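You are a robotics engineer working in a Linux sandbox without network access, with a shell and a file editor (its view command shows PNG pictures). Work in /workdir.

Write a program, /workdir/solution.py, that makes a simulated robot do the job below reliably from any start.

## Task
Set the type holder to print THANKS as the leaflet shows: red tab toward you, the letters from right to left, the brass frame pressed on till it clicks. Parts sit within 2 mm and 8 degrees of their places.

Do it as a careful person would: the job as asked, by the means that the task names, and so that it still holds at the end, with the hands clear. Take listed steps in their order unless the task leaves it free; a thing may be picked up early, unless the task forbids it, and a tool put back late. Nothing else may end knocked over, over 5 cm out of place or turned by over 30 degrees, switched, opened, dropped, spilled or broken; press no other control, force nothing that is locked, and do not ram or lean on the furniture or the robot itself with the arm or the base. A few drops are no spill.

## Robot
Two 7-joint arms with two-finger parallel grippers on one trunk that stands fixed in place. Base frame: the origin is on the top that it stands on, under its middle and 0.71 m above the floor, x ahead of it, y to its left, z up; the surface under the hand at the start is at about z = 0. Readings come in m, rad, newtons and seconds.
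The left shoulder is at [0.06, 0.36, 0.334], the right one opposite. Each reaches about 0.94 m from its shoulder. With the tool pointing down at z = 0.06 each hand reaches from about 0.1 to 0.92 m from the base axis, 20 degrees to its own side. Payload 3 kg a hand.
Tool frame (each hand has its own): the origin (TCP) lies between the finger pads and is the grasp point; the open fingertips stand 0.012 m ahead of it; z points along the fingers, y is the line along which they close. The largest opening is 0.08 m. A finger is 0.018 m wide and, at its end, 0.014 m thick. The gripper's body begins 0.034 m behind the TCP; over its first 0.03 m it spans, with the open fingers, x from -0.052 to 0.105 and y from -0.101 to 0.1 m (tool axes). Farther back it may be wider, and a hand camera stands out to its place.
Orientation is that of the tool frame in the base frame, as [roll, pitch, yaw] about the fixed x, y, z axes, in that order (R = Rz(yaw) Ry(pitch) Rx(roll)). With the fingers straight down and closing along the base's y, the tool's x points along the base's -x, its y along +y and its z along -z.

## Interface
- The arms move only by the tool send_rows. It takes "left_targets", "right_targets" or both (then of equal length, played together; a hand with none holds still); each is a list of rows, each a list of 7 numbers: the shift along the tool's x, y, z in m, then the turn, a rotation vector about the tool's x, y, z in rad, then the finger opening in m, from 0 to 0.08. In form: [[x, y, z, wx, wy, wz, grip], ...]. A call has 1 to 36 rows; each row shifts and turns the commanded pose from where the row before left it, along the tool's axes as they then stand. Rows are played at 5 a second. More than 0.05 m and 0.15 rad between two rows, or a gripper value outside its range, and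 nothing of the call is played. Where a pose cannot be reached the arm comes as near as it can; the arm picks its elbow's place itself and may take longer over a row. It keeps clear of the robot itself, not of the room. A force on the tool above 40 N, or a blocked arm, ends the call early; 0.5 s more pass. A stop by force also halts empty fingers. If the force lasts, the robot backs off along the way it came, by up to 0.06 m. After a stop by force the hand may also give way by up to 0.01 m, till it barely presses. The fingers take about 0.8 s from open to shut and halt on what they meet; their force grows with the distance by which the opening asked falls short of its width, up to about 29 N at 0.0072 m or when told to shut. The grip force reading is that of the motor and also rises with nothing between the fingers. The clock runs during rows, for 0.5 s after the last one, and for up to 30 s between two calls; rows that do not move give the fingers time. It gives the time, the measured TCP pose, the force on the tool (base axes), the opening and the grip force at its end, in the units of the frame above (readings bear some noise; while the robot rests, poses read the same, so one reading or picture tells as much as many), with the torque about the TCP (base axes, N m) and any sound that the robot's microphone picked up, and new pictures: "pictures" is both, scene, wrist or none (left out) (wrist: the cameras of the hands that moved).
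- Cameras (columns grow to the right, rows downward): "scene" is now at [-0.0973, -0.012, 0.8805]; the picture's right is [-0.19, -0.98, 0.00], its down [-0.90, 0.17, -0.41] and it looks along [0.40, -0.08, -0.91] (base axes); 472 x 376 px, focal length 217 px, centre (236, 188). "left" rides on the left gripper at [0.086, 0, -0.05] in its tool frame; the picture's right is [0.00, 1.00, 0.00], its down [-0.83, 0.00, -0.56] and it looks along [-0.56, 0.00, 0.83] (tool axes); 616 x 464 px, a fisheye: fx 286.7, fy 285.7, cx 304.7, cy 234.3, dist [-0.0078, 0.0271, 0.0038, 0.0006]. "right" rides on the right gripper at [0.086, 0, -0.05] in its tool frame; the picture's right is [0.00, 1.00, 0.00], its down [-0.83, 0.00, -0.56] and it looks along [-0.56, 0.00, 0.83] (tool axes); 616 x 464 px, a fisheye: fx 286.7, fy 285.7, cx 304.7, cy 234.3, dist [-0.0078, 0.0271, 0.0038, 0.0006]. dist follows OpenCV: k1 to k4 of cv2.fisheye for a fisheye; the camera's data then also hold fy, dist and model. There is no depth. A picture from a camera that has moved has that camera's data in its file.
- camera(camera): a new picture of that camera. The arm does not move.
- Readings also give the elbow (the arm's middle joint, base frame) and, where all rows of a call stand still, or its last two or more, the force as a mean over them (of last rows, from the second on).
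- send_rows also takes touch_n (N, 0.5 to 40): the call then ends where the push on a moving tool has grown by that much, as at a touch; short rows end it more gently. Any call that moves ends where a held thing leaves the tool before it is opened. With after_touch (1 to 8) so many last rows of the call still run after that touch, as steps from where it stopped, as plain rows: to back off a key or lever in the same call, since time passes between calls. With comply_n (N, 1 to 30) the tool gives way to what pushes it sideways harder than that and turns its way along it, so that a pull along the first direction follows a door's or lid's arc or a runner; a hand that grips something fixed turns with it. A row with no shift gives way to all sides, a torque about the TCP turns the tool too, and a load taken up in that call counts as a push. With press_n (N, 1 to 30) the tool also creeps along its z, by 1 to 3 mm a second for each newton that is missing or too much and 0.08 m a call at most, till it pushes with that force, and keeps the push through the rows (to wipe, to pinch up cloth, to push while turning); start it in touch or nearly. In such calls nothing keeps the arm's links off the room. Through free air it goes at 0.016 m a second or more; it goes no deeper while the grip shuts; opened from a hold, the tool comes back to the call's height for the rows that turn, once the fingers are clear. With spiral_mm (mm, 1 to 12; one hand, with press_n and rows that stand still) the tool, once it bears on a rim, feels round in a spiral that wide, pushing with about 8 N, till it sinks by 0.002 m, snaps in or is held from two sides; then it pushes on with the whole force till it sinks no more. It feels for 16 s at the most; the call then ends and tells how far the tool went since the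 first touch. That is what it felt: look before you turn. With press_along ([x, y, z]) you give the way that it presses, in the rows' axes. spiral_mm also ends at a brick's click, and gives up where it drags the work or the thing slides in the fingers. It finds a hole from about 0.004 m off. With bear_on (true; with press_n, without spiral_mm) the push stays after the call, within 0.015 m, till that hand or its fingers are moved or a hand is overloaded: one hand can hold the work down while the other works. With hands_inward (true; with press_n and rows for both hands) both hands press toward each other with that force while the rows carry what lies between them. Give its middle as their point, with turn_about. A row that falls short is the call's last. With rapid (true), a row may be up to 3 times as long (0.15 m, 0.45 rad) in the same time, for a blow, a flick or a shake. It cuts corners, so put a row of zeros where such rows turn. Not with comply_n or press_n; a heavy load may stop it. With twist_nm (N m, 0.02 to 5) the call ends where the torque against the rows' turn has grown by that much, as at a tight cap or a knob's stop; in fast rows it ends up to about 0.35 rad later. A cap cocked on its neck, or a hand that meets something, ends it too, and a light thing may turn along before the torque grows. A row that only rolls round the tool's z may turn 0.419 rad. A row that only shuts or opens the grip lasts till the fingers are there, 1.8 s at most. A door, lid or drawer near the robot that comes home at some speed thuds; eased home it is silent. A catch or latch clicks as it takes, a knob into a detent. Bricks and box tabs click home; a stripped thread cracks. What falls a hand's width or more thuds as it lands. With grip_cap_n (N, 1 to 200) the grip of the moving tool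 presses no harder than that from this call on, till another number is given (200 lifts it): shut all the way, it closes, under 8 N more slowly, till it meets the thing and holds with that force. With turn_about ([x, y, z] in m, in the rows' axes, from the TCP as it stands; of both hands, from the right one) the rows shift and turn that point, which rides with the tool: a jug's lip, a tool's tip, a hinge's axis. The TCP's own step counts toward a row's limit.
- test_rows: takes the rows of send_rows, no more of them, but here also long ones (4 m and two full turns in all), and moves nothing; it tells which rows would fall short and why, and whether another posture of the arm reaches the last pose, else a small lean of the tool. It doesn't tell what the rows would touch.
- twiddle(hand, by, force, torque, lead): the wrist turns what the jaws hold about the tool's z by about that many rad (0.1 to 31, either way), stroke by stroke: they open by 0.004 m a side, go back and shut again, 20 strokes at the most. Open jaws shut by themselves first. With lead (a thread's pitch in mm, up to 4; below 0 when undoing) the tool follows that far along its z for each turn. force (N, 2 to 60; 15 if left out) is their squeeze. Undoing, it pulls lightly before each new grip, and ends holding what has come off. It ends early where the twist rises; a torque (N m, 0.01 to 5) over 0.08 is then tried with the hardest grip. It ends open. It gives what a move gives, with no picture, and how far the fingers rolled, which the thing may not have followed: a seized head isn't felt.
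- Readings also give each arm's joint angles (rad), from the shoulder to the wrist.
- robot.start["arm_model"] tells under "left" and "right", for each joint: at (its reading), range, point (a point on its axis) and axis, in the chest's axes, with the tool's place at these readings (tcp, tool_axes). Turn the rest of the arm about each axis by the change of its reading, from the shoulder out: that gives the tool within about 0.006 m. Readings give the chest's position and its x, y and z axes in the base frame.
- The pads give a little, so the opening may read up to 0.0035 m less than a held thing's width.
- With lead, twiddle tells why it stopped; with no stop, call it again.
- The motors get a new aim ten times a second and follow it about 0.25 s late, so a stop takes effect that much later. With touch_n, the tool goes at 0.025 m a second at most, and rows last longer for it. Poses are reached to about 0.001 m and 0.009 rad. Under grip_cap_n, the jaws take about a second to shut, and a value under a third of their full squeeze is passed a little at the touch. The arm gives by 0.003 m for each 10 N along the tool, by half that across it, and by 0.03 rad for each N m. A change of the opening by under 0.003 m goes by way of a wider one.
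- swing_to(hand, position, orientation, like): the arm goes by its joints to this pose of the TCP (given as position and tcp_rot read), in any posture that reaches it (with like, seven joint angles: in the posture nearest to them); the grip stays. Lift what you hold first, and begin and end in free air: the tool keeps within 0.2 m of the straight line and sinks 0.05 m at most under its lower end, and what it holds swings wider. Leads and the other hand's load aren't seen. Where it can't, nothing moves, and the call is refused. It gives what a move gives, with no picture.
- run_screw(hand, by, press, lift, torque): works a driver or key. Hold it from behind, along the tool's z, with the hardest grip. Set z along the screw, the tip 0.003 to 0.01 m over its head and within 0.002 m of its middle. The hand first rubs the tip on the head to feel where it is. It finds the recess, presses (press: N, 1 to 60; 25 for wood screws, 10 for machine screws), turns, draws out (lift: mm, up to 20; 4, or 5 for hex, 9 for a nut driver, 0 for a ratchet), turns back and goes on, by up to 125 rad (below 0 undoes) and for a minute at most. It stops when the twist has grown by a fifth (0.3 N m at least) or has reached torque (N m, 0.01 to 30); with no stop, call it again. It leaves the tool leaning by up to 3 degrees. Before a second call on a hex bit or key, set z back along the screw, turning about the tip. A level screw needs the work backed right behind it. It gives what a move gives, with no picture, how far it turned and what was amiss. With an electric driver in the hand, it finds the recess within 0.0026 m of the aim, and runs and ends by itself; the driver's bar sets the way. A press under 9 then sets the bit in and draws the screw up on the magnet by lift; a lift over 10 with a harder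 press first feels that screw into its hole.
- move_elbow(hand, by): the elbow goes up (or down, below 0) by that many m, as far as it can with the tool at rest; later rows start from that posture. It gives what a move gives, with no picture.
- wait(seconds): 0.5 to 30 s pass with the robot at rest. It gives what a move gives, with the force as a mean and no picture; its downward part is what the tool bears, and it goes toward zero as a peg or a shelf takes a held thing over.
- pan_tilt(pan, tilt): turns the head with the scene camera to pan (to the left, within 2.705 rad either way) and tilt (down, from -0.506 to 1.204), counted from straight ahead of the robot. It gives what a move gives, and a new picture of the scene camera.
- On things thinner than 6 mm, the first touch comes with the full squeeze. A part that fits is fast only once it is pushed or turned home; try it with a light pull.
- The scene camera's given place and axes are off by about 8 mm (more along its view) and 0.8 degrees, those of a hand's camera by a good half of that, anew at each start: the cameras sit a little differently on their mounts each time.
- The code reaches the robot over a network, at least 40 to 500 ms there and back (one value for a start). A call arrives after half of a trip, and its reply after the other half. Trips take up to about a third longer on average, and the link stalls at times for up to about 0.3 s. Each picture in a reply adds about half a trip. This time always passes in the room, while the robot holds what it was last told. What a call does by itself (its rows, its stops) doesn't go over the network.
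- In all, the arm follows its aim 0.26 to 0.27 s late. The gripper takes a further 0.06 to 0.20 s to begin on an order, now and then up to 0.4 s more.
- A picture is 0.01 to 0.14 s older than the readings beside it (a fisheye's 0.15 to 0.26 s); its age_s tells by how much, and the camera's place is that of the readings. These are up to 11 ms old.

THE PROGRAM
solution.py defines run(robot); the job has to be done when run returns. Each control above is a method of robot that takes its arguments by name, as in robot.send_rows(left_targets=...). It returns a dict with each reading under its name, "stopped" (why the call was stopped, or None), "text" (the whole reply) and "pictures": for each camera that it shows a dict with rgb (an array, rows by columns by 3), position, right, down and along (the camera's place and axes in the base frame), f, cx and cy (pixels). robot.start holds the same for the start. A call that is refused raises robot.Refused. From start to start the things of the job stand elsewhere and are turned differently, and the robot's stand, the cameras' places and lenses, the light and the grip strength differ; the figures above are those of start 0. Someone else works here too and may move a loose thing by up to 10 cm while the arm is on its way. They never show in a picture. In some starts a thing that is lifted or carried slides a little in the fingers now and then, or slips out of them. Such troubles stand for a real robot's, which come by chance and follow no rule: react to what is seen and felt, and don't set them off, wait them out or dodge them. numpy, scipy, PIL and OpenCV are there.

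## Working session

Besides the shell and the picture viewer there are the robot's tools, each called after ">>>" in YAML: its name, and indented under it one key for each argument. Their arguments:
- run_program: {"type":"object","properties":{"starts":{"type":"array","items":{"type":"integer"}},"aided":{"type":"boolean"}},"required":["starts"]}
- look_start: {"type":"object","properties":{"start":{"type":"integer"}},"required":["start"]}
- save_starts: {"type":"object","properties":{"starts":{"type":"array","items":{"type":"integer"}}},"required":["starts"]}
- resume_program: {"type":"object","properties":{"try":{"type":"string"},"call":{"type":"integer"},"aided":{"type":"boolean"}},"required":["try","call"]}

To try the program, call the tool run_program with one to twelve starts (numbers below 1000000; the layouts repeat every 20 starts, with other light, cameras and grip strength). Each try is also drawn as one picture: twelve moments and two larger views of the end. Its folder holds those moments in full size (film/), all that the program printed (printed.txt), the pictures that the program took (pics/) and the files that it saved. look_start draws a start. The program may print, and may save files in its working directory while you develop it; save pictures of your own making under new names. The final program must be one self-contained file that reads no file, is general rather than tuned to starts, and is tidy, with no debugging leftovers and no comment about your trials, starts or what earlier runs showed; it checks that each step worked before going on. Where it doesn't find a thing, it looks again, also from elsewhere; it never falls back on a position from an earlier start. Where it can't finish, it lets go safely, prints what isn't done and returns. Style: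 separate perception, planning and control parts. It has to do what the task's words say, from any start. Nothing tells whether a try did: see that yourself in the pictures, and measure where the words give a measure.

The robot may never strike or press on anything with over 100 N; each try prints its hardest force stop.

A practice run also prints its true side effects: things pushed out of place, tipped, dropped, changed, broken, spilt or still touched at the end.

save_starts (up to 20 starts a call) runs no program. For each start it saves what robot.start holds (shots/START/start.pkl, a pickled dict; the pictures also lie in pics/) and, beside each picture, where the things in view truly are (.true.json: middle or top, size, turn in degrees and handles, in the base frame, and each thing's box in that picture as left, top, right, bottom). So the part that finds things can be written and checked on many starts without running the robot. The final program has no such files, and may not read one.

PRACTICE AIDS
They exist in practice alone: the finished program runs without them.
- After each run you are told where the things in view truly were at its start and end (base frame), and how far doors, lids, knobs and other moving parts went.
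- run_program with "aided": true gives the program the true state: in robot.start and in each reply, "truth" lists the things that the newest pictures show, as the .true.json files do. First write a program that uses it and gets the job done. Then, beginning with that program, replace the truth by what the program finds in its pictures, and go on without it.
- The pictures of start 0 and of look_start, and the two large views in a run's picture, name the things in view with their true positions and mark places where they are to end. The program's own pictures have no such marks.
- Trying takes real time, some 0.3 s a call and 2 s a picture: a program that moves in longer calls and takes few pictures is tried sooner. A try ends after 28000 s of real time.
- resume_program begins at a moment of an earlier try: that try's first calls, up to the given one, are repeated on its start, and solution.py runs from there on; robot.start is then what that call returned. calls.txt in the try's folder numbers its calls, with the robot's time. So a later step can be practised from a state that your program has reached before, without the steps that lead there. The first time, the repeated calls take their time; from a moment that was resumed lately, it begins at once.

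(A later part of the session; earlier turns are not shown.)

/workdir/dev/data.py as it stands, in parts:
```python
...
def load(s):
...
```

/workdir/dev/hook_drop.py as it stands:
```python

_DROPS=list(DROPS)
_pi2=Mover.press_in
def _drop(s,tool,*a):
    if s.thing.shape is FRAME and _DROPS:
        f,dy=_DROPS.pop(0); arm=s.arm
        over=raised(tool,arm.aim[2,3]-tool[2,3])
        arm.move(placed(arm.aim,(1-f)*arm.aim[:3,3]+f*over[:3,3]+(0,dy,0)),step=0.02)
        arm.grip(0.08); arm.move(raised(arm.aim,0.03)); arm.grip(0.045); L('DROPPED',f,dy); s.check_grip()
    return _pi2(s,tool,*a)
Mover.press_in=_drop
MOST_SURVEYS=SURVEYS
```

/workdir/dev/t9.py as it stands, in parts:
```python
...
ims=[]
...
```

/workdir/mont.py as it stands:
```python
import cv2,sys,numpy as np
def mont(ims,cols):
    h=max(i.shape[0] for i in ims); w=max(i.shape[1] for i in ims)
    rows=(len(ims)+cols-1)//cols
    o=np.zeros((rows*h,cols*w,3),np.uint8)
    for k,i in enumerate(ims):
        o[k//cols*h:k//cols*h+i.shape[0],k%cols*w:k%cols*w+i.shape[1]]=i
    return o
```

View /workdir/v/a.png

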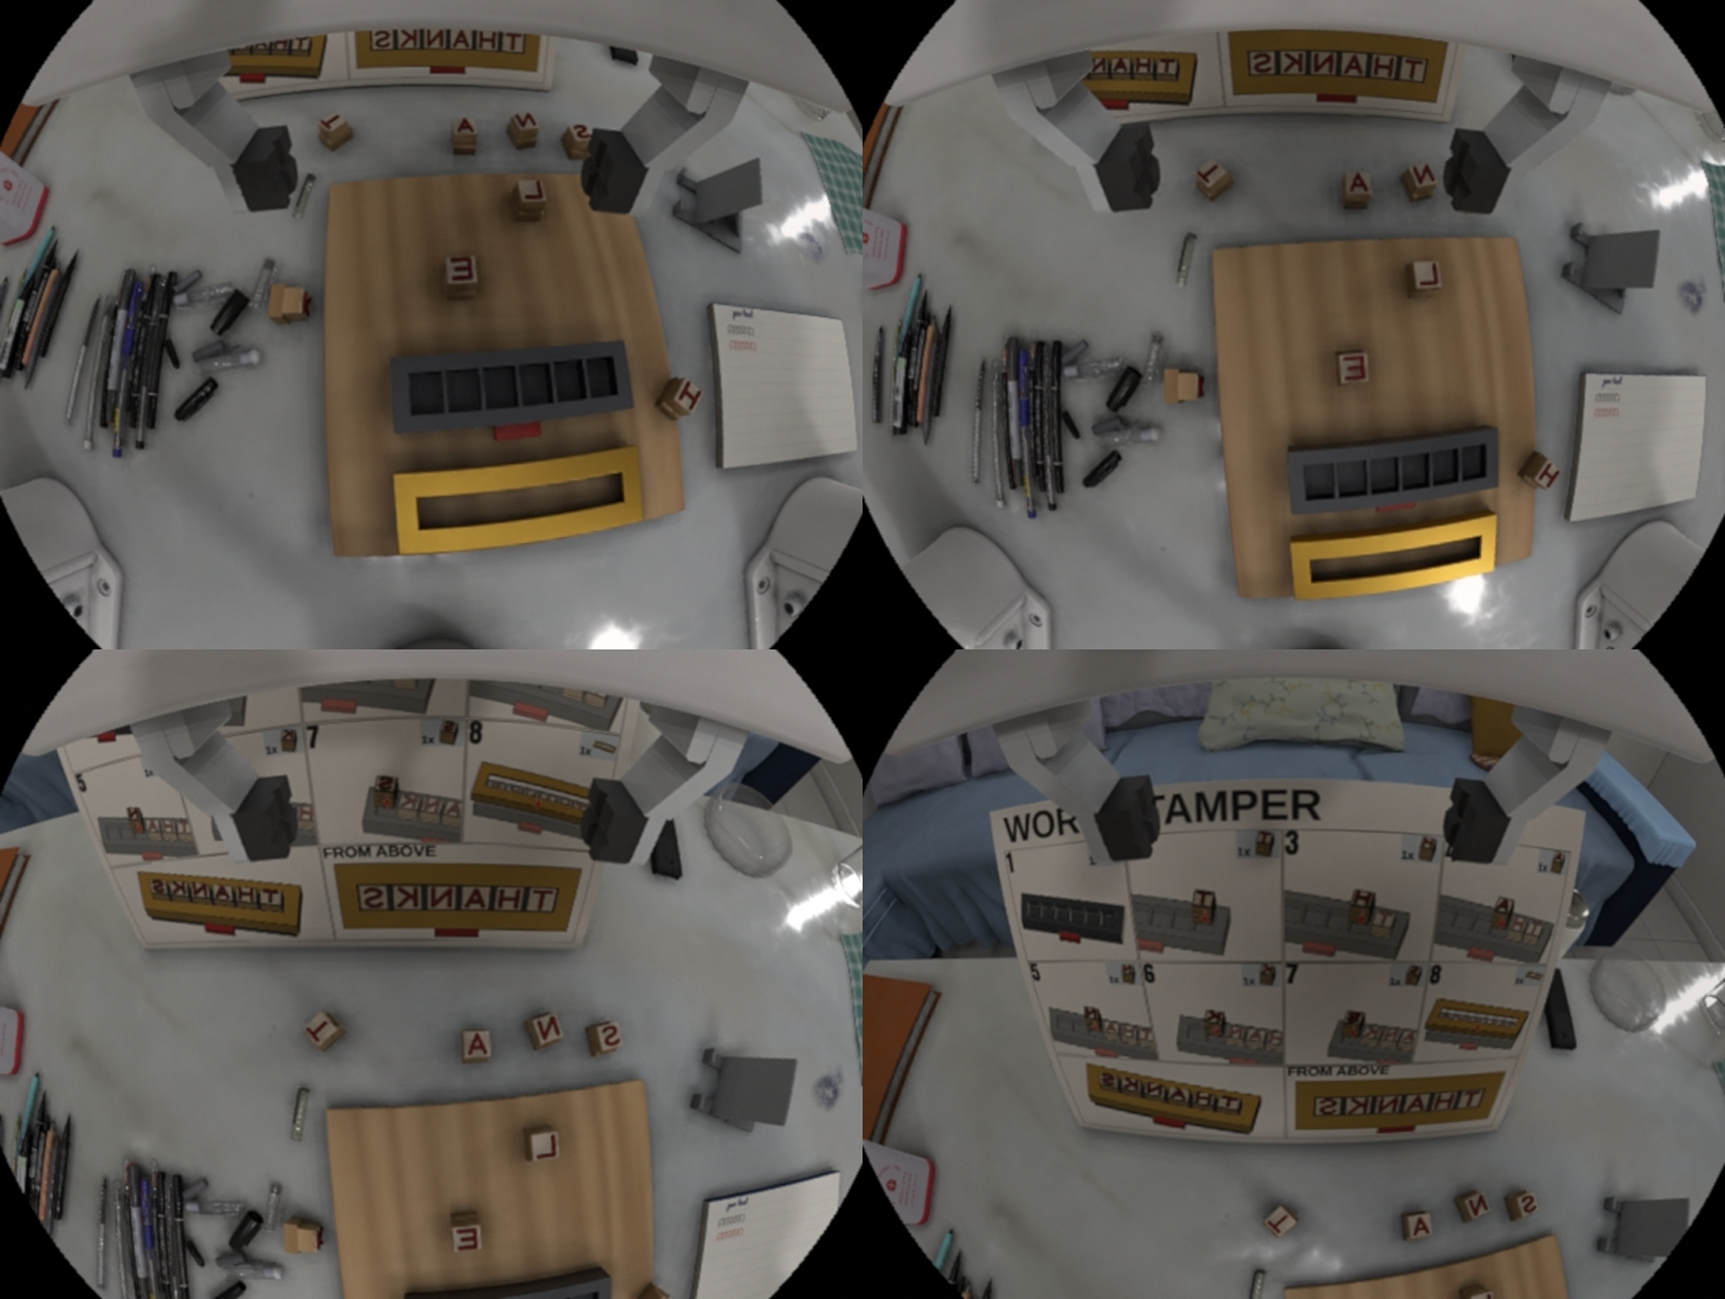

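>>> run_program:
  starts: [110,111,112,113,114,115,116,117,118,119]

```text
start 110: the program ran to its end; ended at 529 s after 258 calls; force stops 0; side effects: none; picture: runs/045_start110/film.png
truly, at the start (base frame, m): type holder middle [0.295, -0.04, 0.023], turned -90.0 degrees; letter t block middle [0.27, 0.081, 0.026], turned 135.0 degrees; letter h block middle [0.386, -0.117, 0.026], turned 97.0 degrees; letter a block middle [0.444, 0.099, 0.024], turned -129.0 degrees; letter n block middle [0.504, 0.076, 0.014], turned -43.0 degrees; letter k block middle [0.514, -0.009, 0.014], turned -80.0 degrees; letter s block middle [0.274, -0.152, 0.026], turned 33.0 degrees; brass frame middle [0.223, -0.04, 0.02], turned -90.0 degrees; phone stand middle [0.452, -0.273, 0.037], turned -114.0 degrees; stamp leaflet middle [0.683, 0.139, 0.133], turned -90.0 degrees; scribble pad middle [0.275, -0.335, 0.005], turned -94.0 degrees; flask lid middle [0.767, -0.188, 0.147], turned -90.0 degrees; letter l block middle [0.443, -0.07, 0.026], turned -90.0 degrees; olive gel pen cap middle [0.45, 0.114, 0.004], turned 81.0 degrees; remote control middle [0.729, -0.242, 0.007], turned -99.0 degrees; vacuum flask middle [0.767, -0.188, 0.073], turned -90.0 degrees
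truly, at the end (base frame, m): type holder middle [0.295, -0.04, 0.023], turned -90.0 degrees; letter t block middle [0.3, -0.099, 0.036], turned -89.0 degrees; letter h block middle [0.3, -0.076, 0.036], turned 90.0 degrees; letter a block middle [0.3, -0.052, 0.036], turned -90.0 degrees; letter n block middle [0.299, -0.029, 0.036], turned -90.0 degrees; letter k block middle [0.3, -0.005, 0.036], turned -90.0 degrees; letter s block middle [0.3, 0.018, 0.036], turned 90.0 degrees; brass frame middle [0.3, -0.04, 0.03], turned -90.0 degrees; pen holder middle [0.477, 0.525, 0.051], turned -84.0 degrees; wooden pen tray middle [0.285, -0.6, 0.012], turned 0.0 degrees; grey rollerball pen middle [0.334, 0.515, 0.005], turned -92.0 degrees; thick black marker middle [0.332, 0.453, 0.008], turned -97.0 degrees; aqua click pen middle [0.4, 0.456, 0.005], turned -104.0 degrees; black brush pen middle [0.373, 0.434, 0.005], turned -98.0 degrees
truly, parts that move: pen button slides from 0 (shut) to 5 (open) mm: -0 at the start, -0 to -0 on the way, -0 at the end
Looking again: the block is not where it was
Done: the holder is set for THANKS and the frame is on.

start 111: the program ran to its end; ended at 563 s after 308 calls; force stops 0; side effects: none; picture: runs/045_start111/film.png
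truly, at the start (base frame, m): type holder middle [0.245, 0.01, 0.023], turned -90.0 degrees; letter t block middle [0.473, -0.095, 0.014], turned 155.0 degrees; letter a block middle [0.353, -0.013, 0.026], turned 158.0 degrees; letter n block middle [0.37, 0.16, 0.015], turned -142.0 degrees; letter k block middle [0.292, -0.145, 0.014], turned -64.0 degrees; letter s block middle [0.341, -0.08, 0.026], turned 178.0 degrees; brass frame middle [0.173, 0.01, 0.02], turned -90.0 degrees; flask lid middle [0.717, -0.138, 0.147], turned -90.0 degrees; vacuum flask middle [0.717, -0.138, 0.073], turned -90.0 degrees; stamp leaflet middle [0.581, 0.253, 0.133], turned -85.0 degrees; remote control middle [0.679, -0.192, 0.007], turned -99.0 degrees; frosted glass bowl middle [0.693, -0.32, 0.021], turned -90.0 degrees; phone stand middle [0.402, -0.223, 0.037], turned -114.0 degrees; olive gel pen cap middle [0.4, 0.163, 0.004], turned 81.0 degrees; letter l block middle [0.393, -0.02, 0.026], turned -90.0 degrees; plain twin-tip pen cap middle [0.322, 0.262, 0.004], turned -142.0 degrees
truly, at the end (base frame, m): type holder middle [0.244, 0.009, 0.023], turned -90.0 degrees; letter t block middle [0.249, -0.049, 0.036], turned -90.0 degrees; letter h block middle [0.249, -0.026, 0.036], turned 90.0 degrees; letter a block middle [0.25, -0.003, 0.036], turned -90.0 degrees; letter n block middle [0.25, 0.02, 0.036], turned -90.0 degrees; letter k block middle [0.249, 0.044, 0.036], turned -90.0 degrees; letter s block middle [0.25, 0.067, 0.036], turned 90.0 degrees; brass frame middle [0.249, 0.009, 0.03], turned -90.0 degrees; pen holder middle [0.427, 0.576, 0.051], turned -83.0 degrees; grey rollerball pen middle [0.284, 0.565, 0.005], turned -92.0 degrees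; aqua click pen middle [0.35, 0.506, 0.005], turned -104.0 degrees; thick black marker middle [0.282, 0.503, 0.008], turned -97.0 degrees; wooden pen tray middle [0.235, -0.55, 0.012], turned 0.0 degrees; black brush pen middle [0.323, 0.484, 0.005], turned -98.0 degrees; peach gel pen middle [0.296, 0.465, 0.005], turned -99.0 degrees; wiping cloth middle [0.475, -0.57, 0.001], its own corners [[0.376, -0.462, 0.001], [0.365, -0.655, 0.003], [0.561, -0.669, 0.004], [0.573, -0.475, 0.003]], 100% lying open
truly, parts that move: pen button slides from 0 (shut) to 5 (open) mm: -0 at the start, -0 to -0 on the way, -0 at the end
Done: the holder is set for THANKS and the frame is on.

start 112: the program ran to its end; ended at 782 s after 398 calls; force stops 0; side effects: none; picture: runs/045_start112/film.png
truly, at the start (base frame, m): type holder middle [0.32, -0.117, 0.023], turned -87.0 degrees; letter t block middle [0.462, -0.155, 0.012], turned 168.0 degrees; letter h block middle [0.518, -0.115, 0.014], turned 113.0 degrees; letter a block middle [0.511, 0.114, 0.014], turned 72.0 degrees; letter n block middle [0.227, 0.129, 0.026], turned 171.0 degrees; letter k block middle [0.436, 0.082, 0.026], turned 175.0 degrees; letter s block middle [0.501, 0.027, 0.014], turned 58.0 degrees; brass frame middle [0.223, 0.01, 0.02], turned -90.0 degrees; stamp leaflet middle [0.656, 0.149, 0.133], turned -92.0 degrees; flask lid middle [0.767, -0.138, 0.147], turned -90.0 degrees; phone stand middle [0.452, -0.223, 0.037], turned -114.0 degrees; vacuum flask middle [0.767, -0.138, 0.073], turned -90.0 degrees; remote control middle [0.729, -0.192, 0.007], turned -99.0 degrees; frosted glass bowl middle [0.743, -0.32, 0.021], turned -90.0 degrees;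 olive gel pen cap middle [0.45, 0.164, 0.004], turned 81.0 degrees; letter l block middle [0.443, -0.02, 0.026], turned -90.0 degrees
truly, at the end (base frame, m): type holder middle [0.313, -0.043, 0.023], turned -90.0 degrees; letter t block middle [0.318, -0.101, 0.036], turned -90.0 degrees; letter h block middle [0.318, -0.079, 0.036], turned -90.0 degrees; letter a block middle [0.318, -0.055, 0.036], turned -90.0 degrees; letter n block middle [0.318, -0.031, 0.036], turned 90.0 degrees; letter k block middle [0.319, -0.008, 0.036], turned -90.0 degrees; letter s block middle [0.318, 0.015, 0.036], turned 90.0 degrees; brass frame middle [0.318, -0.043, 0.03], turned -90.0 degrees; pen holder middle [0.477, 0.576, 0.051], turned -83.0 degrees; grey rollerball pen middle [0.334, 0.565, 0.005], turned -92.0 degrees; wooden pen tray middle [0.285, -0.55, 0.012], turned 0.0 degrees; olive gel pen middle [0.333, 0.529, 0.004], turned -94.0 degrees; thick black marker middle [0.332, 0.503, 0.008], turned -97.0 degrees; aqua click pen middle [0.4, 0.506, 0.005], turned -104.0 degrees; black brush pen middle [0.373, 0.484, 0.005], turned -98.0 degrees; long double marker cap middle [0.302, 0.483, 0.006], turned 81.0 degrees
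truly, parts that move: pen button slides from 0 (shut) to 5 (open) mm: -0 at the start, -0 to -0 on the way, -0 at the end; right table drawer slides from 0 (shut) to 280 (open) mm: 0 at the start, 0 to 0 on the way, 0 at the end
Looking again: the block is not where it was
Looking again: the right hand did not get there (stopped in row 2 (right hand): the held thing left the tool)
Done: the holder is set for THANKS and the frame is on.

start 113: the program ran to its end; ended at 520 s after 280 calls; force stops 0; side effects: none; picture: runs/045_start113/film.png
truly, at the start (base frame, m): type holder middle [0.313, 0.086, 0.023], turned -92.0 degrees; letter t block middle [0.403, 0.155, 0.026], turned -2.0 degrees; letter h block middle [0.395, 0.243, 0.012], turned 14.0 degrees; letter a block middle [0.504, 0.277, 0.014], turned 175.0 degrees; letter n block middle [0.46, 0.295, 0.012], turned 162.0 degrees; letter k block middle [0.513, -0.01, 0.018], turned -119.0 degrees; letter s block middle [0.392, -0.016, 0.026], turned 81.0 degrees; brass frame middle [0.241, 0.088, 0.02], turned -92.0 degrees; flask lid middle [0.767, -0.038, 0.147], turned -90.0 degrees; vacuum flask middle [0.767, -0.038, 0.073], turned -90.0 degrees; remote control middle [0.729, -0.092, 0.007], turned -99.0 degrees; long grey twin marker cap middle [0.363, 0.427, 0.012], turned -88.0 degrees; charcoal pencil guard middle [0.369, 0.443, 0.004], turned -88.0 degrees; long red twin marker cap middle [0.362, 0.434, 0.005], turned -88.0 degrees; sketching pencil guard middle [0.373, 0.409, 0.004], turned -90.0 degrees; blue gel pen cap middle [0.35, 0.415, 0.009], turned -89.0 degrees
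truly, at the end (base frame, m): type holder middle [0.314, 0.085, 0.023], turned -91.0 degrees; letter t block middle [0.317, 0.027, 0.036], turned -91.0 degrees; letter h block middle [0.318, 0.05, 0.036], turned -91.0 degrees; letter a block middle [0.318, 0.073, 0.036], turned -91.0 degrees; letter n block middle [0.319, 0.097, 0.036], turned 89.0 degrees; letter k block middle [0.319, 0.12, 0.036], turned -91.0 degrees; letter s block middle [0.319, 0.143, 0.036], turned 89.0 degrees; brass frame middle [0.319, 0.085, 0.03], turned -92.0 degrees; pen holder middle [0.477, 0.675, 0.051], turned -84.0 degrees; thick black marker middle [0.332, 0.603, 0.008], turned -97.0 degrees; black double marker middle [0.367, 0.572, 0.005], turned -99.0 degrees; long double marker cap middle [0.302, 0.583, 0.006], turned 81.0 degrees; peach gel pen middle [0.346, 0.565, 0.005], turned -99.0 degrees; grey twin-tip pen middle [0.337, 0.556, 0.004], turned -100.0 degrees; black sign pen middle [0.357, 0.539, 0.005], turned -99.0 degrees; grey rollerball pen middle [0.334, 0.665, 0.005], turned -92.0 degrees
truly, parts that move: pen button slides from 0 (shut) to 5 (open) mm: -0 at the start, -0 to -0 on the way, -0 at the end
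Done: the holder is set for THANKS and the frame is on.

start 114: the program ran to its end; ended at 563 s after 282 calls; force stops 0; side effects: none; picture: runs/045_start114/film.png
truly, at the start (base frame, m): type holder middle [0.305, -0.001, 0.023], turned -92.0 degrees; letter t block middle [0.51, 0.037, 0.018], turned 72.0 degrees; letter h block middle [0.262, -0.121, 0.026], turned 19.0 degrees; letter a block middle [0.331, 0.166, 0.012], turned 157.0 degrees; letter n block middle [0.405, 0.187, 0.014], turned 103.0 degrees; letter k block middle [0.341, -0.124, 0.026], turned -66.0 degrees; letter s block middle [0.455, 0.095, 0.026], turned 111.0 degrees; brass frame middle [0.233, 0.002, 0.02], turned -92.0 degrees; phone stand middle [0.452, -0.223, 0.037], turned -114.0 degrees; flask lid middle [0.767, -0.138, 0.147], turned -90.0 degrees; stamp leaflet middle [0.653, 0.178, 0.133], turned -89.0 degrees; letter l block middle [0.452, -0.037, 0.026], turned -92.0 degrees; plain twin-tip pen cap middle [0.372, 0.262, 0.004], turned -142.0 degrees; long grey twin marker cap middle [0.363, 0.327, 0.012], turned -88.0 degrees; long black twin marker cap middle [0.362, 0.281, 0.004], turned -90.0 degrees; sketching pencil guard middle [0.373, 0.309, 0.004], turned -90.0 degrees
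truly, at the end (base frame, m): type holder middle [0.305, -0.001, 0.023], turned -92.0 degrees; letter t block middle [0.308, -0.06, 0.036], turned -92.0 degrees; letter h block middle [0.309, -0.036, 0.036], turned 88.0 degrees; letter a block middle [0.31, -0.013, 0.036], turned -92.0 degrees; letter n block middle [0.311, 0.01, 0.036], turned 88.0 degrees; letter k block middle [0.311, 0.034, 0.036], turned -93.0 degrees; letter s block middle [0.312, 0.057, 0.036], turned 88.0 degrees; brass frame middle [0.31, -0.001, 0.03], turned -92.0 degrees; pen holder middle [0.477, 0.576, 0.051], turned -83.0 degrees; grey rollerball pen middle [0.334, 0.565, 0.005], turned -92.0 degrees; olive gel pen middle [0.333, 0.529, 0.004], turned -94.0 degrees; wooden pen tray middle [0.285, -0.55, 0.012], turned 0.0 degrees; thick black marker middle [0.332, 0.503, 0.008], turned -97.0 degrees; aqua click pen middle [0.4, 0.506, 0.005], turned -104.0 degrees; black brush pen middle [0.373, 0.484, 0.005], turned -98.0 degrees; black double marker middle [0.367, 0.472, 0.005], turned -99.0 degrees
truly, parts that move: pen button slides from 0 (shut) to 5 (open) mm: -0 at the start, -0 to -0 on the way, -0 at the end
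Looking again: the block is not where it was
Done: the holder is set for THANKS and the frame is on.

start 115: the program ran to its end; ended at 860 s after 386 calls; force stops 0; side effects: none; picture: runs/045_start115/film.png
truly, at the start (base frame, m): type holder middle [0.295, -0.09, 0.023], turned -90.0 degrees; letter t block middle [0.491, 0.071, 0.012], turned 177.0 degrees; letter h block middle [0.353, -0.105, 0.026], turned 166.0 degrees; letter a block middle [0.501, -0.078, 0.014], turned 42.0 degrees; letter n block middle [0.385, 0.059, 0.014], turned 28.0 degrees; letter k block middle [0.522, -0.152, 0.014], turned 78.0 degrees; letter s block middle [0.357, -0.209, 0.026], turned 153.0 degrees; brass frame middle [0.223, -0.09, 0.02], turned -90.0 degrees; stamp leaflet middle [0.653, 0.136, 0.133], turned -84.0 degrees; olive gel pen cap middle [0.45, 0.064, 0.004], turned 81.0 degrees; plain twin-tip pen cap middle [0.372, 0.162, 0.004], turned -142.0 degrees; frosted gel pen cap middle [0.369, 0.087, 0.004], turned -102.0 degrees; phone stand middle [0.452, -0.323, 0.037], turned -114.0 degrees; flask lid middle [0.767, -0.238, 0.147], turned -90.0 degrees; peach gel pen cap middle [0.357, 0.144, 0.005], turned -170.0 degrees; long black twin marker cap middle [0.362, 0.181, 0.004], turned -90.0 degrees
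truly, at the end (base frame, m): type holder middle [0.293, -0.089, 0.023], turned -88.0 degrees; letter t block middle [0.3, -0.147, 0.036], turned -88.0 degrees; letter h block middle [0.3, -0.124, 0.036], turned 92.0 degrees; letter a block middle [0.299, -0.101, 0.036], turned -88.0 degrees; letter n block middle [0.298, -0.077, 0.036], turned 92.0 degrees; letter k block middle [0.297, -0.054, 0.036], turned -88.0 degrees; letter s block middle [0.297, -0.03, 0.036], turned 91.0 degrees; brass frame middle [0.298, -0.089, 0.03], turned -88.0 degrees; pen holder middle [0.477, 0.475, 0.051], turned -84.0 degrees; wooden pen tray middle [0.285, -0.65, 0.012], turned 0.0 degrees; sponge middle [0.27, 0.74, 0.016]; grey rollerball pen middle [0.334, 0.465, 0.005], turned -92.0 degrees; olive gel pen middle [0.333, 0.429, 0.004], turned -94.0 degrees
Looking again: the block is not where it was
Looking again: the fingers met something beside the frame
Looking again: the frame is not held as it should be
Done: the holder is set for THANKS and the frame is on.

start 116: the program ran to its end; ended at 872 s after 451 calls; force stops 0; side effects: none; picture: runs/045_start116/film.png
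truly, at the start (base frame, m): type holder middle [0.232, -0.055, 0.023], turned -87.0 degrees; letter t block middle [0.312, -0.177, 0.026], turned 11.0 degrees; letter h block middle [0.409, -0.209, 0.01], turned 122.0 degrees; letter a block middle [0.373, 0.144, 0.01], turned 31.0 degrees; letter n block middle [0.489, -0.146, 0.014], turned 0.0 degrees; letter k block middle [0.473, -0.105, 0.014], turned -105.0 degrees; letter s block middle [0.262, 0.056, 0.026], turned -7.0 degrees; brass frame middle [0.16, -0.058, 0.02], turned -87.0 degrees; stamp leaflet middle [0.595, 0.194, 0.133], turned -79.0 degrees; olive gel pen cap middle [0.4, 0.114, 0.004], turned 81.0 degrees; phone stand middle [0.402, -0.273, 0.037], turned -114.0 degrees; flask lid middle [0.717, -0.188, 0.147], turned -90.0 degrees; scribble pad middle [0.225, -0.335, 0.005], turned -94.0 degrees; frosted gel pen cap middle [0.319, 0.137, 0.004], turned -102.0 degrees; letter l block middle [0.381, -0.078, 0.026], turned -87.0 degrees; plain twin-tip pen cap middle [0.322, 0.212, 0.004], turned -142.0 degrees
truly, at the end (base frame, m): type holder middle [0.23, -0.049, 0.023], turned -88.0 degrees; letter t block middle [0.237, -0.107, 0.036], turned -87.0 degrees; letter h block middle [0.236, -0.084, 0.036], turned -89.0 degrees; letter a block middle [0.236, -0.06, 0.036], turned -88.0 degrees; letter n block middle [0.235, -0.037, 0.036], turned 92.0 degrees; letter k block middle [0.234, -0.014, 0.036], turned -88.0 degrees; letter s block middle [0.233, 0.01, 0.036], turned 92.0 degrees; brass frame middle [0.235, -0.048, 0.03], turned -88.0 degrees; pen holder middle [0.427, 0.526, 0.051], turned -83.0 degrees; wooden pen tray middle [0.235, -0.6, 0.012], turned 0.0 degrees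; grey rollerball pen middle [0.284, 0.515, 0.005], turned -92.0 degrees; wiping cloth middle [0.475, -0.62, 0.001], its own corners [[0.376, -0.512, 0.001], [0.365, -0.705, 0.003], [0.561, -0.719, 0.004], [0.573, -0.525, 0.003]], 100% lying open; aqua click pen middle [0.35, 0.456, 0.005], turned -104.0 degrees; thick black marker middle [0.282, 0.453, 0.008], turned -97.0 degrees; black brush pen middle [0.323, 0.434, 0.005], turned -98.0 degrees
Looking again: the left hand did not get there (stopped in row 8 (left hand): the held thing left the tool)
Looking again: the frame is not held as it should be
Looking again: the frame is not held as it should be
Done: the holder is set for THANKS and the frame is on.

start 117: the program ran to its end; ended at 1466 s after 649 calls; force stops 0; side effects: none; picture: runs/045_start117/film.png
truly, at the start (base frame, m): type holder middle [0.245, 0.06, 0.023], turned -90.0 degrees; letter t block middle [0.344, 0.26, 0.01], turned 60.0 degrees; letter h block middle [0.306, -0.009, 0.026], turned 168.0 degrees; letter a block middle [0.319, -0.057, 0.026], turned -19.0 degrees; letter n block middle [0.257, -0.069, 0.026], turned 42.0 degrees; letter k block middle [0.455, 0.127, 0.014], turned -70.0 degrees; letter s block middle [0.407, -0.093, 0.014], turned 108.0 degrees; brass frame middle [0.158, 0.137, 0.017], turned -95.0 degrees; flask lid middle [0.717, -0.088, 0.147], turned -90.0 degrees; stamp leaflet middle [0.59, 0.202, 0.133], turned -90.0 degrees; phone stand middle [0.402, -0.173, 0.037], turned -114.0 degrees; vacuum flask middle [0.717, -0.088, 0.073], turned -90.0 degrees; remote control middle [0.679, -0.142, 0.007], turned -99.0 degrees; frosted glass bowl middle [0.693, -0.27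, 0.021], turned -90.0 degrees; letter l block middle [0.393, 0.03, 0.026], turned -90.0 degrees; scribble pad middle [0.225, -0.235, 0.005], turned -94.0 degrees
truly, at the end (base frame, m): type holder middle [0.245, 0.06, 0.023], turned -90.0 degrees; letter t block middle [0.251, 0.002, 0.036], turned -90.0 degrees; letter h block middle [0.25, 0.025, 0.036], turned 90.0 degrees; letter a block middle [0.25, 0.048, 0.036], turned -90.0 degrees; letter n block middle [0.25, 0.071, 0.036], turned 90.0 degrees; letter k block middle [0.25, 0.095, 0.036], turned -90.0 degrees; letter s block middle [0.25, 0.118, 0.036], turned 90.0 degrees; brass frame middle [0.227, 0.065, 0.037], turned -96.0 degrees; pen holder middle [0.427, 0.625, 0.051], turned -84.0 degrees; aqua click pen middle [0.35, 0.556, 0.005], turned -104.0 degrees; thick black marker middle [0.282, 0.553, 0.008], turned -97.0 degrees; black brush pen middle [0.323, 0.534, 0.005], turned -98.0 degrees; grey rollerball pen middle [0.284, 0.615, 0.005], turned -92.0 degrees; olive gel pen middle [0.283, 0.579, 0.004], turned -94.0 degrees; black double marker middle [0.317, 0.522, 0.005], turned -99.0 degrees; peach gel pen middle [0.296, 0.515, 0.005], turned -99.0 degrees
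Looking again: the block is not where it was
Looking again: the frame is not held as it should be
Looking again: the right hand did not get there (stopped in row 7 (right hand): the held thing left the tool)
Looking again: there is no way to take the frame
Looking again: there is no way to take the frame
Looking again: there is no way to take the frame
Looking again: there is no way to take the frame
Looking again: there is no way to take the frame
Looking again: there is no way to take the frame
Looking again: there is no way to take the frame
Looking again: there is no way to take the frame
Looking again: there is no way to take the frame
Looking again: there is no way to take the frame
Looking again: there is no way to take the frame
Not done: letters not set: none; the frame is not on.

start 118: the program ran to its end; ended at 606 s after 304 calls; force stops 0; side effects: none; picture: runs/045_start118/film.png
truly, at the start (base frame, m): type holder middle [0.295, 0.01, 0.023], turned -90.0 degrees; letter t block middle [0.361, 0.171, 0.012], turned -26.0 degrees; letter h block middle [0.422, 0.095, 0.026], turned 39.0 degrees; letter a block middle [0.446, -0.145, 0.01], turned 133.0 degrees; letter n block middle [0.392, -0.115, 0.026], turned -17.0 degrees; letter k block middle [0.298, -0.153, 0.014], turned -55.0 degrees; letter s block middle [0.499, 0.018, 0.018], turned 114.0 degrees; brass frame middle [0.223, 0.01, 0.02], turned -90.0 degrees; stamp leaflet middle [0.648, 0.219, 0.133], turned -94.0 degrees; olive gel pen cap middle [0.45, 0.164, 0.004], turned 81.0 degrees; phone stand middle [0.452, -0.223, 0.037], turned -114.0 degrees; frosted gel pen cap middle [0.37, 0.19, 0.004], turned -97.0 degrees; plain twin-tip pen cap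 middle [0.372, 0.262, 0.004], turned -142.0 degrees; peach gel pen cap middle [0.357, 0.244, 0.005], turned -170.0 degrees; flask lid middle [0.767, -0.138, 0.147], turned -90.0 degrees; long black twin marker cap middle [0.362, 0.281, 0.004], turned -90.0 degrees
truly, at the end (base frame, m): type holder middle [0.295, 0.01, 0.023], turned -90.0 degrees; letter t block middle [0.299, -0.049, 0.036], turned -90.0 degrees; letter h block middle [0.3, -0.025, 0.036], turned 90.0 degrees; letter a block middle [0.3, -0.002, 0.036], turned -90.0 degrees; letter n block middle [0.299, 0.021, 0.036], turned -90.0 degrees; letter k block middle [0.3, 0.045, 0.036], turned -90.0 degrees; letter s block middle [0.3, 0.068, 0.036], turned -90.0 degrees; brass frame middle [0.3, 0.01, 0.03], turned -90.0 degrees; pen holder middle [0.477, 0.576, 0.051], turned -83.0 degrees; grey rollerball pen middle [0.334, 0.565, 0.005], turned -92.0 degrees; olive gel pen middle [0.333, 0.529, 0.004], turned -94.0 degrees; thick black marker middle [0.332, 0.503, 0.008], turned -97.0 degrees; wooden pen tray middle [0.285, -0.55, 0.012], turned 0.0 degrees; aqua click pen middle [0.4, 0.506, 0.005], turned -104.0 degrees; black brush pen middle [0.373, 0.484, 0.005], turned -98.0 degrees; long double marker cap middle [0.302, 0.483, 0.006], turned 81.0 degrees
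truly, parts that move: pen button slides from 0 (shut) to 5 (open) mm: -0 at the start, -0 to -0 on the way, -0 at the end
Done: the holder is set for THANKS and the frame is on.

start 119: the program ran to its end; ended at 429 s after 231 calls; force stops 0; side effects: none; picture: runs/045_start119/film.png
truly, at the start (base frame, m): type holder middle [0.287, 0.001, 0.023], turned -88.0 degrees; letter t block middle [0.273, -0.129, 0.026], turned 149.0 degrees; letter h block middle [0.518, -0.113, 0.014], turned 45.0 degrees; letter a block middle [0.402, -0.14, 0.014], turned -100.0 degrees; letter n block middle [0.27, 0.119, 0.026], turned -147.0 degrees; letter k block middle [0.522, 0.0, 0.014], turned -131.0 degrees; letter s block middle [0.408, 0.117, 0.026], turned -27.0 degrees; brass frame middle [0.216, -0.001, 0.02], turned -88.0 degrees; stamp leaflet middle [0.667, 0.132, 0.133], turned -92.0 degrees; phone stand middle [0.452, -0.223, 0.037], turned -114.0 degrees; flask lid middle [0.767, -0.138, 0.147], turned -90.0 degrees; letter l block middle [0.436, -0.025, 0.026], turned -88.0 degrees; olive gel pen cap middle [0.45, 0.164, 0.004], turned 81.0 degrees; long grey twin marker cap middle [0.363, 0.327, 0.012], turned -88.0 degrees; sketching pencil guard middle [0.373, 0.309, 0.004], turned -90.0 degrees; plain twin-tip pen cap middle [0.372, 0.262, 0.004], turned -142.0 degrees
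truly, at the end (base frame, m): type holder middle [0.287, 0.0, 0.023], turned -88.0 degrees; letter t block middle [0.294, -0.058, 0.036], turned -89.0 degrees; letter h block middle [0.293, -0.035, 0.036], turned 92.0 degrees; letter a block middle [0.292, -0.011, 0.036], turned -88.0 degrees; letter n block middle [0.292, 0.012, 0.036], turned 92.0 degrees; letter k block middle [0.291, 0.036, 0.036], turned -89.0 degrees; letter s block middle [0.291, 0.059, 0.036], turned -89.0 degrees; brass frame middle [0.292, 0.0, 0.03], turned -88.0 degrees; pen holder middle [0.477, 0.575, 0.051], turned -84.0 degrees; grey rollerball pen middle [0.334, 0.565, 0.005], turned -92.0 degrees; wooden pen tray middle [0.285, -0.55, 0.012], turned 0.0 degrees; olive gel pen middle [0.333, 0.529, 0.004], turned -94.0 degrees; thick black marker middle [0.332, 0.503, 0.008], turned -97.0 degrees; aqua click pen middle [0.4, 0.506, 0.005], turned -104.0 degrees; black brush pen middle [0.373, 0.484, 0.005], turned -98.0 degrees; long double marker cap middle [0.302, 0.483, 0.006], turned 81.0 degrees
truly, parts that move: pen button slides from 0 (shut) to 5 (open) mm: -0 at the start, -0 to -0 on the way, -0 at the end; right table drawer slides from 0 (shut) to 280 (open) mm: 0 at the start, 0 to 0 on the way, 0 at the end
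Done: the holder is set for THANKS and the frame is on.
```

```bash
cd /workdir; cp solution.py final_044.py; cat runs/045_start117/printed.txt | head -3; ls runs/045_start117/pics | grep png | tr '\n' ' '; cat dev/t28.py; cat mkdrop.sh; ls dev
```

```text
Looking again: the block is not where it was
Looking again: the frame is not held as it should be
Looking again: the right hand did not get there (stopped in row 7 (right hand): the held thing left the tool)
000_left.png 000_right.png 000_scene.png 003_right.png 008_left.png 011_right.png 017_right.png 019_right.png 022_right.png 024_right.png 027_right.png 030_right.png 034_right.png 038_right.png 046_left.png 048_left.png 051_left.png 053_left.png 056_left.png 059_left.png 063_left.png 067_left.png 074_left.png 084_right.png 090_right.png 093_right.png 095_right.png 097_right.png 099_right.png 106_left.png 108_left.png 110_left.png 113_left.png 115_left.png 121_left.png 130_right.png 143_right.png 151_left.png 164_left.png 173_right.png 181_right.png 191_right.png 200_right.png 210_right.png 220_right.png 226_right.png 232_right.png 242_right.png 247_right.png 253_right.png 263_right.png 268_right.png 282_right.png 291_right.png 298_right.png 307_right.png 313_right.png 321_right.png 332_right.png 342_right.png 347_right.png 356_right.png 363_right.png 365_right.png 367_right.png 369_right.png 371_right.png 378_left.png 380_left.png 382_left.png 384_left.png 386_left.png 394_right.png 402_right.png 410_right.png 413_right.png 415_right.png 417_right.png 419_right.png 424_left.png 426_left.png 428_left.png 430_left.png 432_left.png 438_right.png 440_right.png 442_right.png 444_right.png 446_right.png 452_left.png 454_left.png 456_left.png 458_left.png 460_left.png 466_right.png 468_right.png 470_right.png 472_right.png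 474_right.png 479_left.png 481_left.png 483_left.png 485_left.png 487_left.png 493_right.png 495_right.png 497_right.png 499_right.png 501_right.png 506_left.png 508_left.png 510_left.png 512_left.png 514_left.png 520_right.png 522_right.png 524_right.png 526_right.png 528_right.png 533_left.png 535_left.png 537_left.png 539_left.png 541_left.png 547_right.png 549_right.png 551_right.png 553_right.png 555_right.png 560_left.png 562_left.png 564_left.png 566_left.png 568_left.png 574_right.png 576_right.png 578_right.png 580_right.png 582_right.png 587_left.png 589_left.png 591_left.png 593_left.png 595_left.png 601_right.png 603_right.png 605_right.png 607_right.png 609_right.png 614_left.png 616_left.png 618_left.png 620_left.png 622_left.png 627_right.png 629_right.png 632_right.png 634_right.png 636_right.png 641_left.png 643_left.png 645_left.png 647_left.png 649_left.png 654_right.png 656_right.png 658_right.png 660_right.png 663_right.png 668_left.png 670_left.png 672_left.png 674_left.png 676_left.png 681_right.png 683_right.png 685_right.png 688_right.png 690_right.png 695_left.png 697_left.png 699_left.png 701_left.png 703_left.png from dv import *
import sys
run=sys.argv[1]; p=np.array(eval(sys.argv[2])); ims=[]
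for n in eval(sys.argv[3]):
    v=rec(run,n)['view']; im=cv2.convertScaleAbs(v.rgb[...,::-1],alpha=1.3); u=v.project(p); cv2.circle(im,tuple(u.astype(int)),25,(255,255,0),1); cv2.putText(im,str(n),(5,25),0,1,(255,255,255),2); ims.append(cv2.resize(im,None,fx=.8,fy=.8,interpolation=cv2.INTER_AREA))
save(ims,3)
#!/bin/bash
cd /workdir && ./mk.sh && (echo "DROPS=$1; SURVEYS=$2"; cat dev/hook_drop.py dev/cal59.py) >> solution.py && python -c "import solution" && rm -f log.txt
ba0.py
base.py
cal59.py
col.py
data.py
dv.py
e1.py
e2.py
e3.py
e4.py
e5.py
ed.py
exp1.py
geo0.py
hook_dbg.py
hook_drop.py
hook_log.py
hook_stress.py
hook_survey.py
hook_twist.py
lt.py
lt2.py
par.sh
sol018.py
t1.py
t10.py
t11.py
t12.py
t13.py
t14.py
t15.py
t16.py
t17.py
t18.py
t19.py
t2.py
t20.py
t21.py
t22.py
t23.py
t24.py
t25.py
t26.py
t27.py
t28.py
t29.py
t3.py
t30.py
t31.py
t32.py
t33.py
t34.py
t35.py
t36.py
t37.py
t38.py
t4.py
t5.py
t6.py
t7.py
t8.py
t9.py
t9x.py
x_reach.py
```

```bash
cd /workdir; cat > dev/pm.py <<'E'
import cv2,sys,glob,numpy as np
sys.path.insert(0,'/workdir')
from mont import mont
run=sys.argv[1]; ims=[]; k=float(sys.argv[3]) if len(sys.argv)>3 else .75
for n in eval(sys.argv[2]):
    f=glob.glob(f'/workdir/runs/{run}/pics/{n:03d}_*.png')[0]
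    im=cv2.convertScaleAbs(cv2.imread(f),alpha=1.3); cv2.putText(im,f.split('/')[-1][:-4],(5,25),0,.8,(255,255,255),2); ims.append(cv2.resize(im,None,fx=k,fy=k,interpolation=cv2.INTER_AREA))
cv2.imwrite('/workdir/v/a.png',mont(ims,3))
E
python dev/pm.py 045_start117 "[347,356,369,371,394,402,417,419,432]"; sed -n 335,408p runs/045_start117/calls.txt | tr '\n' ';'
```

```text
335 648.8 s send_rows;336 650.5 s send_rows;337 651.6 s send_rows;338 654.1 s send_rows;339 656.0 s send_rows;340 657.7 s send_rows;341 658.8 s send_rows;342 660.3 s send_rows;343 661.4 s send_rows;344 663.3 s send_rows;345 666.6 s send_rows;346 686.4 s test_rows;347 692.5 s send_rows;348 692.7 s test_rows;349 693.0 s test_rows;350 694.1 s send_rows;351 695.3 s send_rows;352 696.2 s send_rows;353 698.1 s send_rows;354 699.1 s send_rows;355 700.4 s send_rows;356 701.8 s send_rows;357 702.9 s send_rows;358 704.0 s send_rows;359 706.8 s send_rows;360 708.1 s send_rows;361 709.5 s send_rows;362 711.6 s send_rows;363 716.7 s send_rows;364 720.4 s send_rows;365 722.1 s send_rows;366 723.3 s send_rows;367 725.4 s send_rows;368 726.5 s send_rows;369 729.0 s send_rows;370 730.9 s send_rows;371 732.6 s send_rows;372 733.7 s send_rows;373 735.2 s send_rows;374 736.4 s send_rows;375 738.3 s send_rows;376 742.6 s send_rows;377 745.6 s send_rows;378 747.1 s send_rows;379 748.3 s send_rows;380 750.0 s send_rows;381 751.1 s send_rows;382 753.6 s send_rows;383 755.5 s send_rows;384 757.4 s send_rows;385 758.5 s send_rows;386 760.0 s send_rows;387 761.2 s send_rows;388 763.1 s send_rows;389 767.0 s send_rows;390 782.5 s send_rows;391 784.0 s send_rows;392 785.2 s send_rows;393 787.1 s send_rows;394 788.2 s send_rows;395 789.9 s send_rows;396 791.0 s send_rows;397 792.8 s send_rows;398 793.9 s send_rows;399 795.4 s send_rows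;400 796.5 s send_rows;401 798.4 s send_rows;402 802.5 s send_rows;403 806.5 s send_rows;404 808.0 s send_rows;405 809.2 s send_rows;406 811.7 s send_rows;407 812.8 s send_rows;408 815.3 s send_rows;
```

View /workdir/v/a.png

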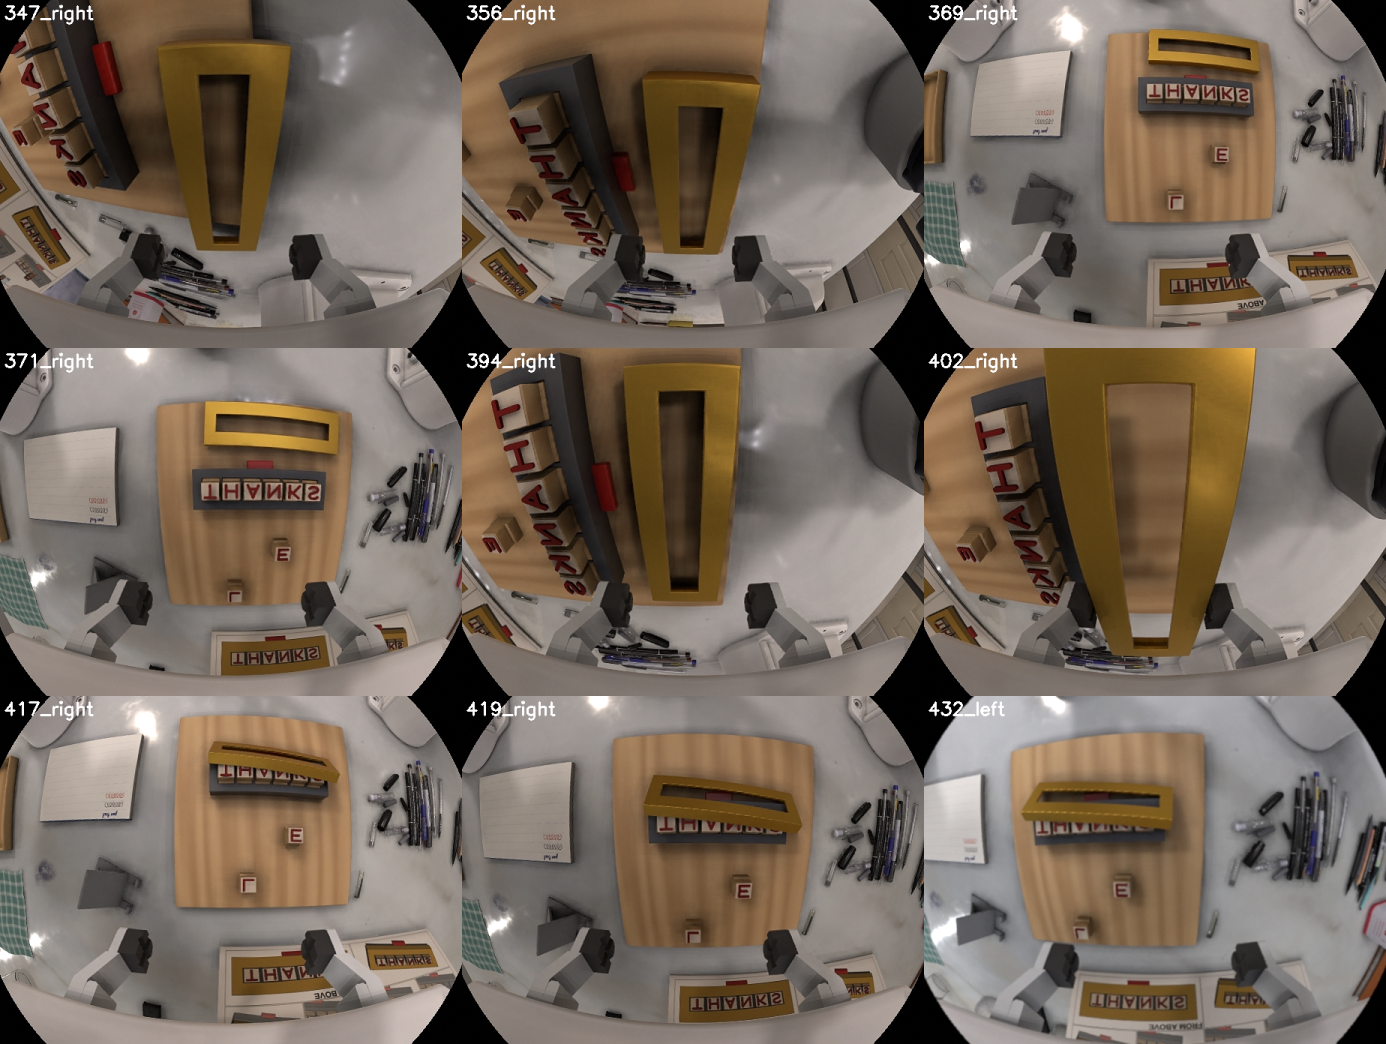

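```bash
cd /workdir; cat runs/045_start117/pics/417_right.json; echo; wc -l runs/045_start117/calls.txt; python - <<'E'
import pickle,numpy as np
np.set_printoptions(precision=5,suppress=True)
for r in ('041_start98','041_start97','040_start85'):
    d=pickle.load(open(f'/workdir/runs/{r}/sv.pkl','rb'))
    for l in d['lens']: print(l['given_mount'][:3].ravel())
E
cat dev/hook_drop.py; cat dev/cal59.py | cut -c1-200
```

```text
{"position": [0.3466, 0.0043, 0.2974], "right": [-0.0005, 1.0, 0.0006], "down": [0.9939, 0.0004, 0.1104], "along": [0.1104, 0.0007, -0.9939], "f": 286.7, "cx": 304.7, "cy": 234.3, "fy": 285.7, "dist": [-0.0078, 0.0271, 0.0038, 0.0006], "model": "fisheye", "age_s": 0.246}
649 runs/045_start117/calls.txt
[ 0.00079 -0.82713 -0.56202  0.0862   1.       0.00111 -0.00023  0.00038
  0.00082 -0.56202  0.82713 -0.0509 ]
[ 0.00096 -0.82708 -0.56209  0.0863   1.       0.00124 -0.00013 -0.00082
  0.00081 -0.56209  0.82708 -0.0498 ]
[ 0.00051 -0.82652 -0.56291  0.0859   1.       0.00126 -0.00095 -0.0006
  0.0015  -0.56291  0.82652 -0.0509 ]
[-0.0004  -0.82655 -0.56286  0.0863   1.       0.00043 -0.00134  0.00067
  0.00134 -0.56286  0.82655 -0.0497 ]
[-0.00163 -0.82708 -0.56208  0.0864   1.      -0.0009  -0.00157 -0.00027
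  0.0008  -0.56209  0.82708 -0.0506 ]
[-0.0014  -0.82713 -0.56202  0.086    1.      -0.00088 -0.0012   0.00051
  0.0005  -0.56202  0.82713 -0.05   ]

_DROPS=list(DROPS)
_pi2=Mover.press_in
def _drop(s,tool,*a):
    if s.thing.shape is FRAME and _DROPS:
        f,dy=_DROPS.pop(0); arm=s.arm
        over=raised(tool,arm.aim[2,3]-tool[2,3])
        arm.move(placed(arm.aim,(1-f)*arm.aim[:3,3]+f*over[:3,3]+(0,dy,0)),step=0.02)
        arm.grip(0.08); arm.move(raised(arm.aim,0.03)); arm.grip(0.045); L('DROPPED',f,dy); s.check_grip()
    return _pi2(s,tool,*a)
Mover.press_in=_drop
MOST_SURVEYS=SURVEYS

_LENS=[dict(focal=np.array([286.7, 285.7]),centre=np.array([304.7, 234.3]),distortion=np.array([-0.0078, 0.0271, 0.0038, 0.0006]),size=(616, 464),given_mount=np.array([[8.84309710731275e-05, -0.826438
_BOARD=np.array([[-0.026709568310814266, -0.9996431683264044, -0.0003673948792077328, 0.32706428543927324], [0.9996430133702763, -0.026709315365257162, -0.0006769731994128604, 0.001937162205986489], [
_ji=Job.__init__
def _jinit(s,robot):
    _ji(s,robot); s.surveyor.board=Thing(BOARD,_BOARD)
    for a,l in zip(s.arms,_LENS):
        a.lens=Lens.__new__(Lens); a.lens.__dict__.update(l)
Job.__init__=_jinit
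```

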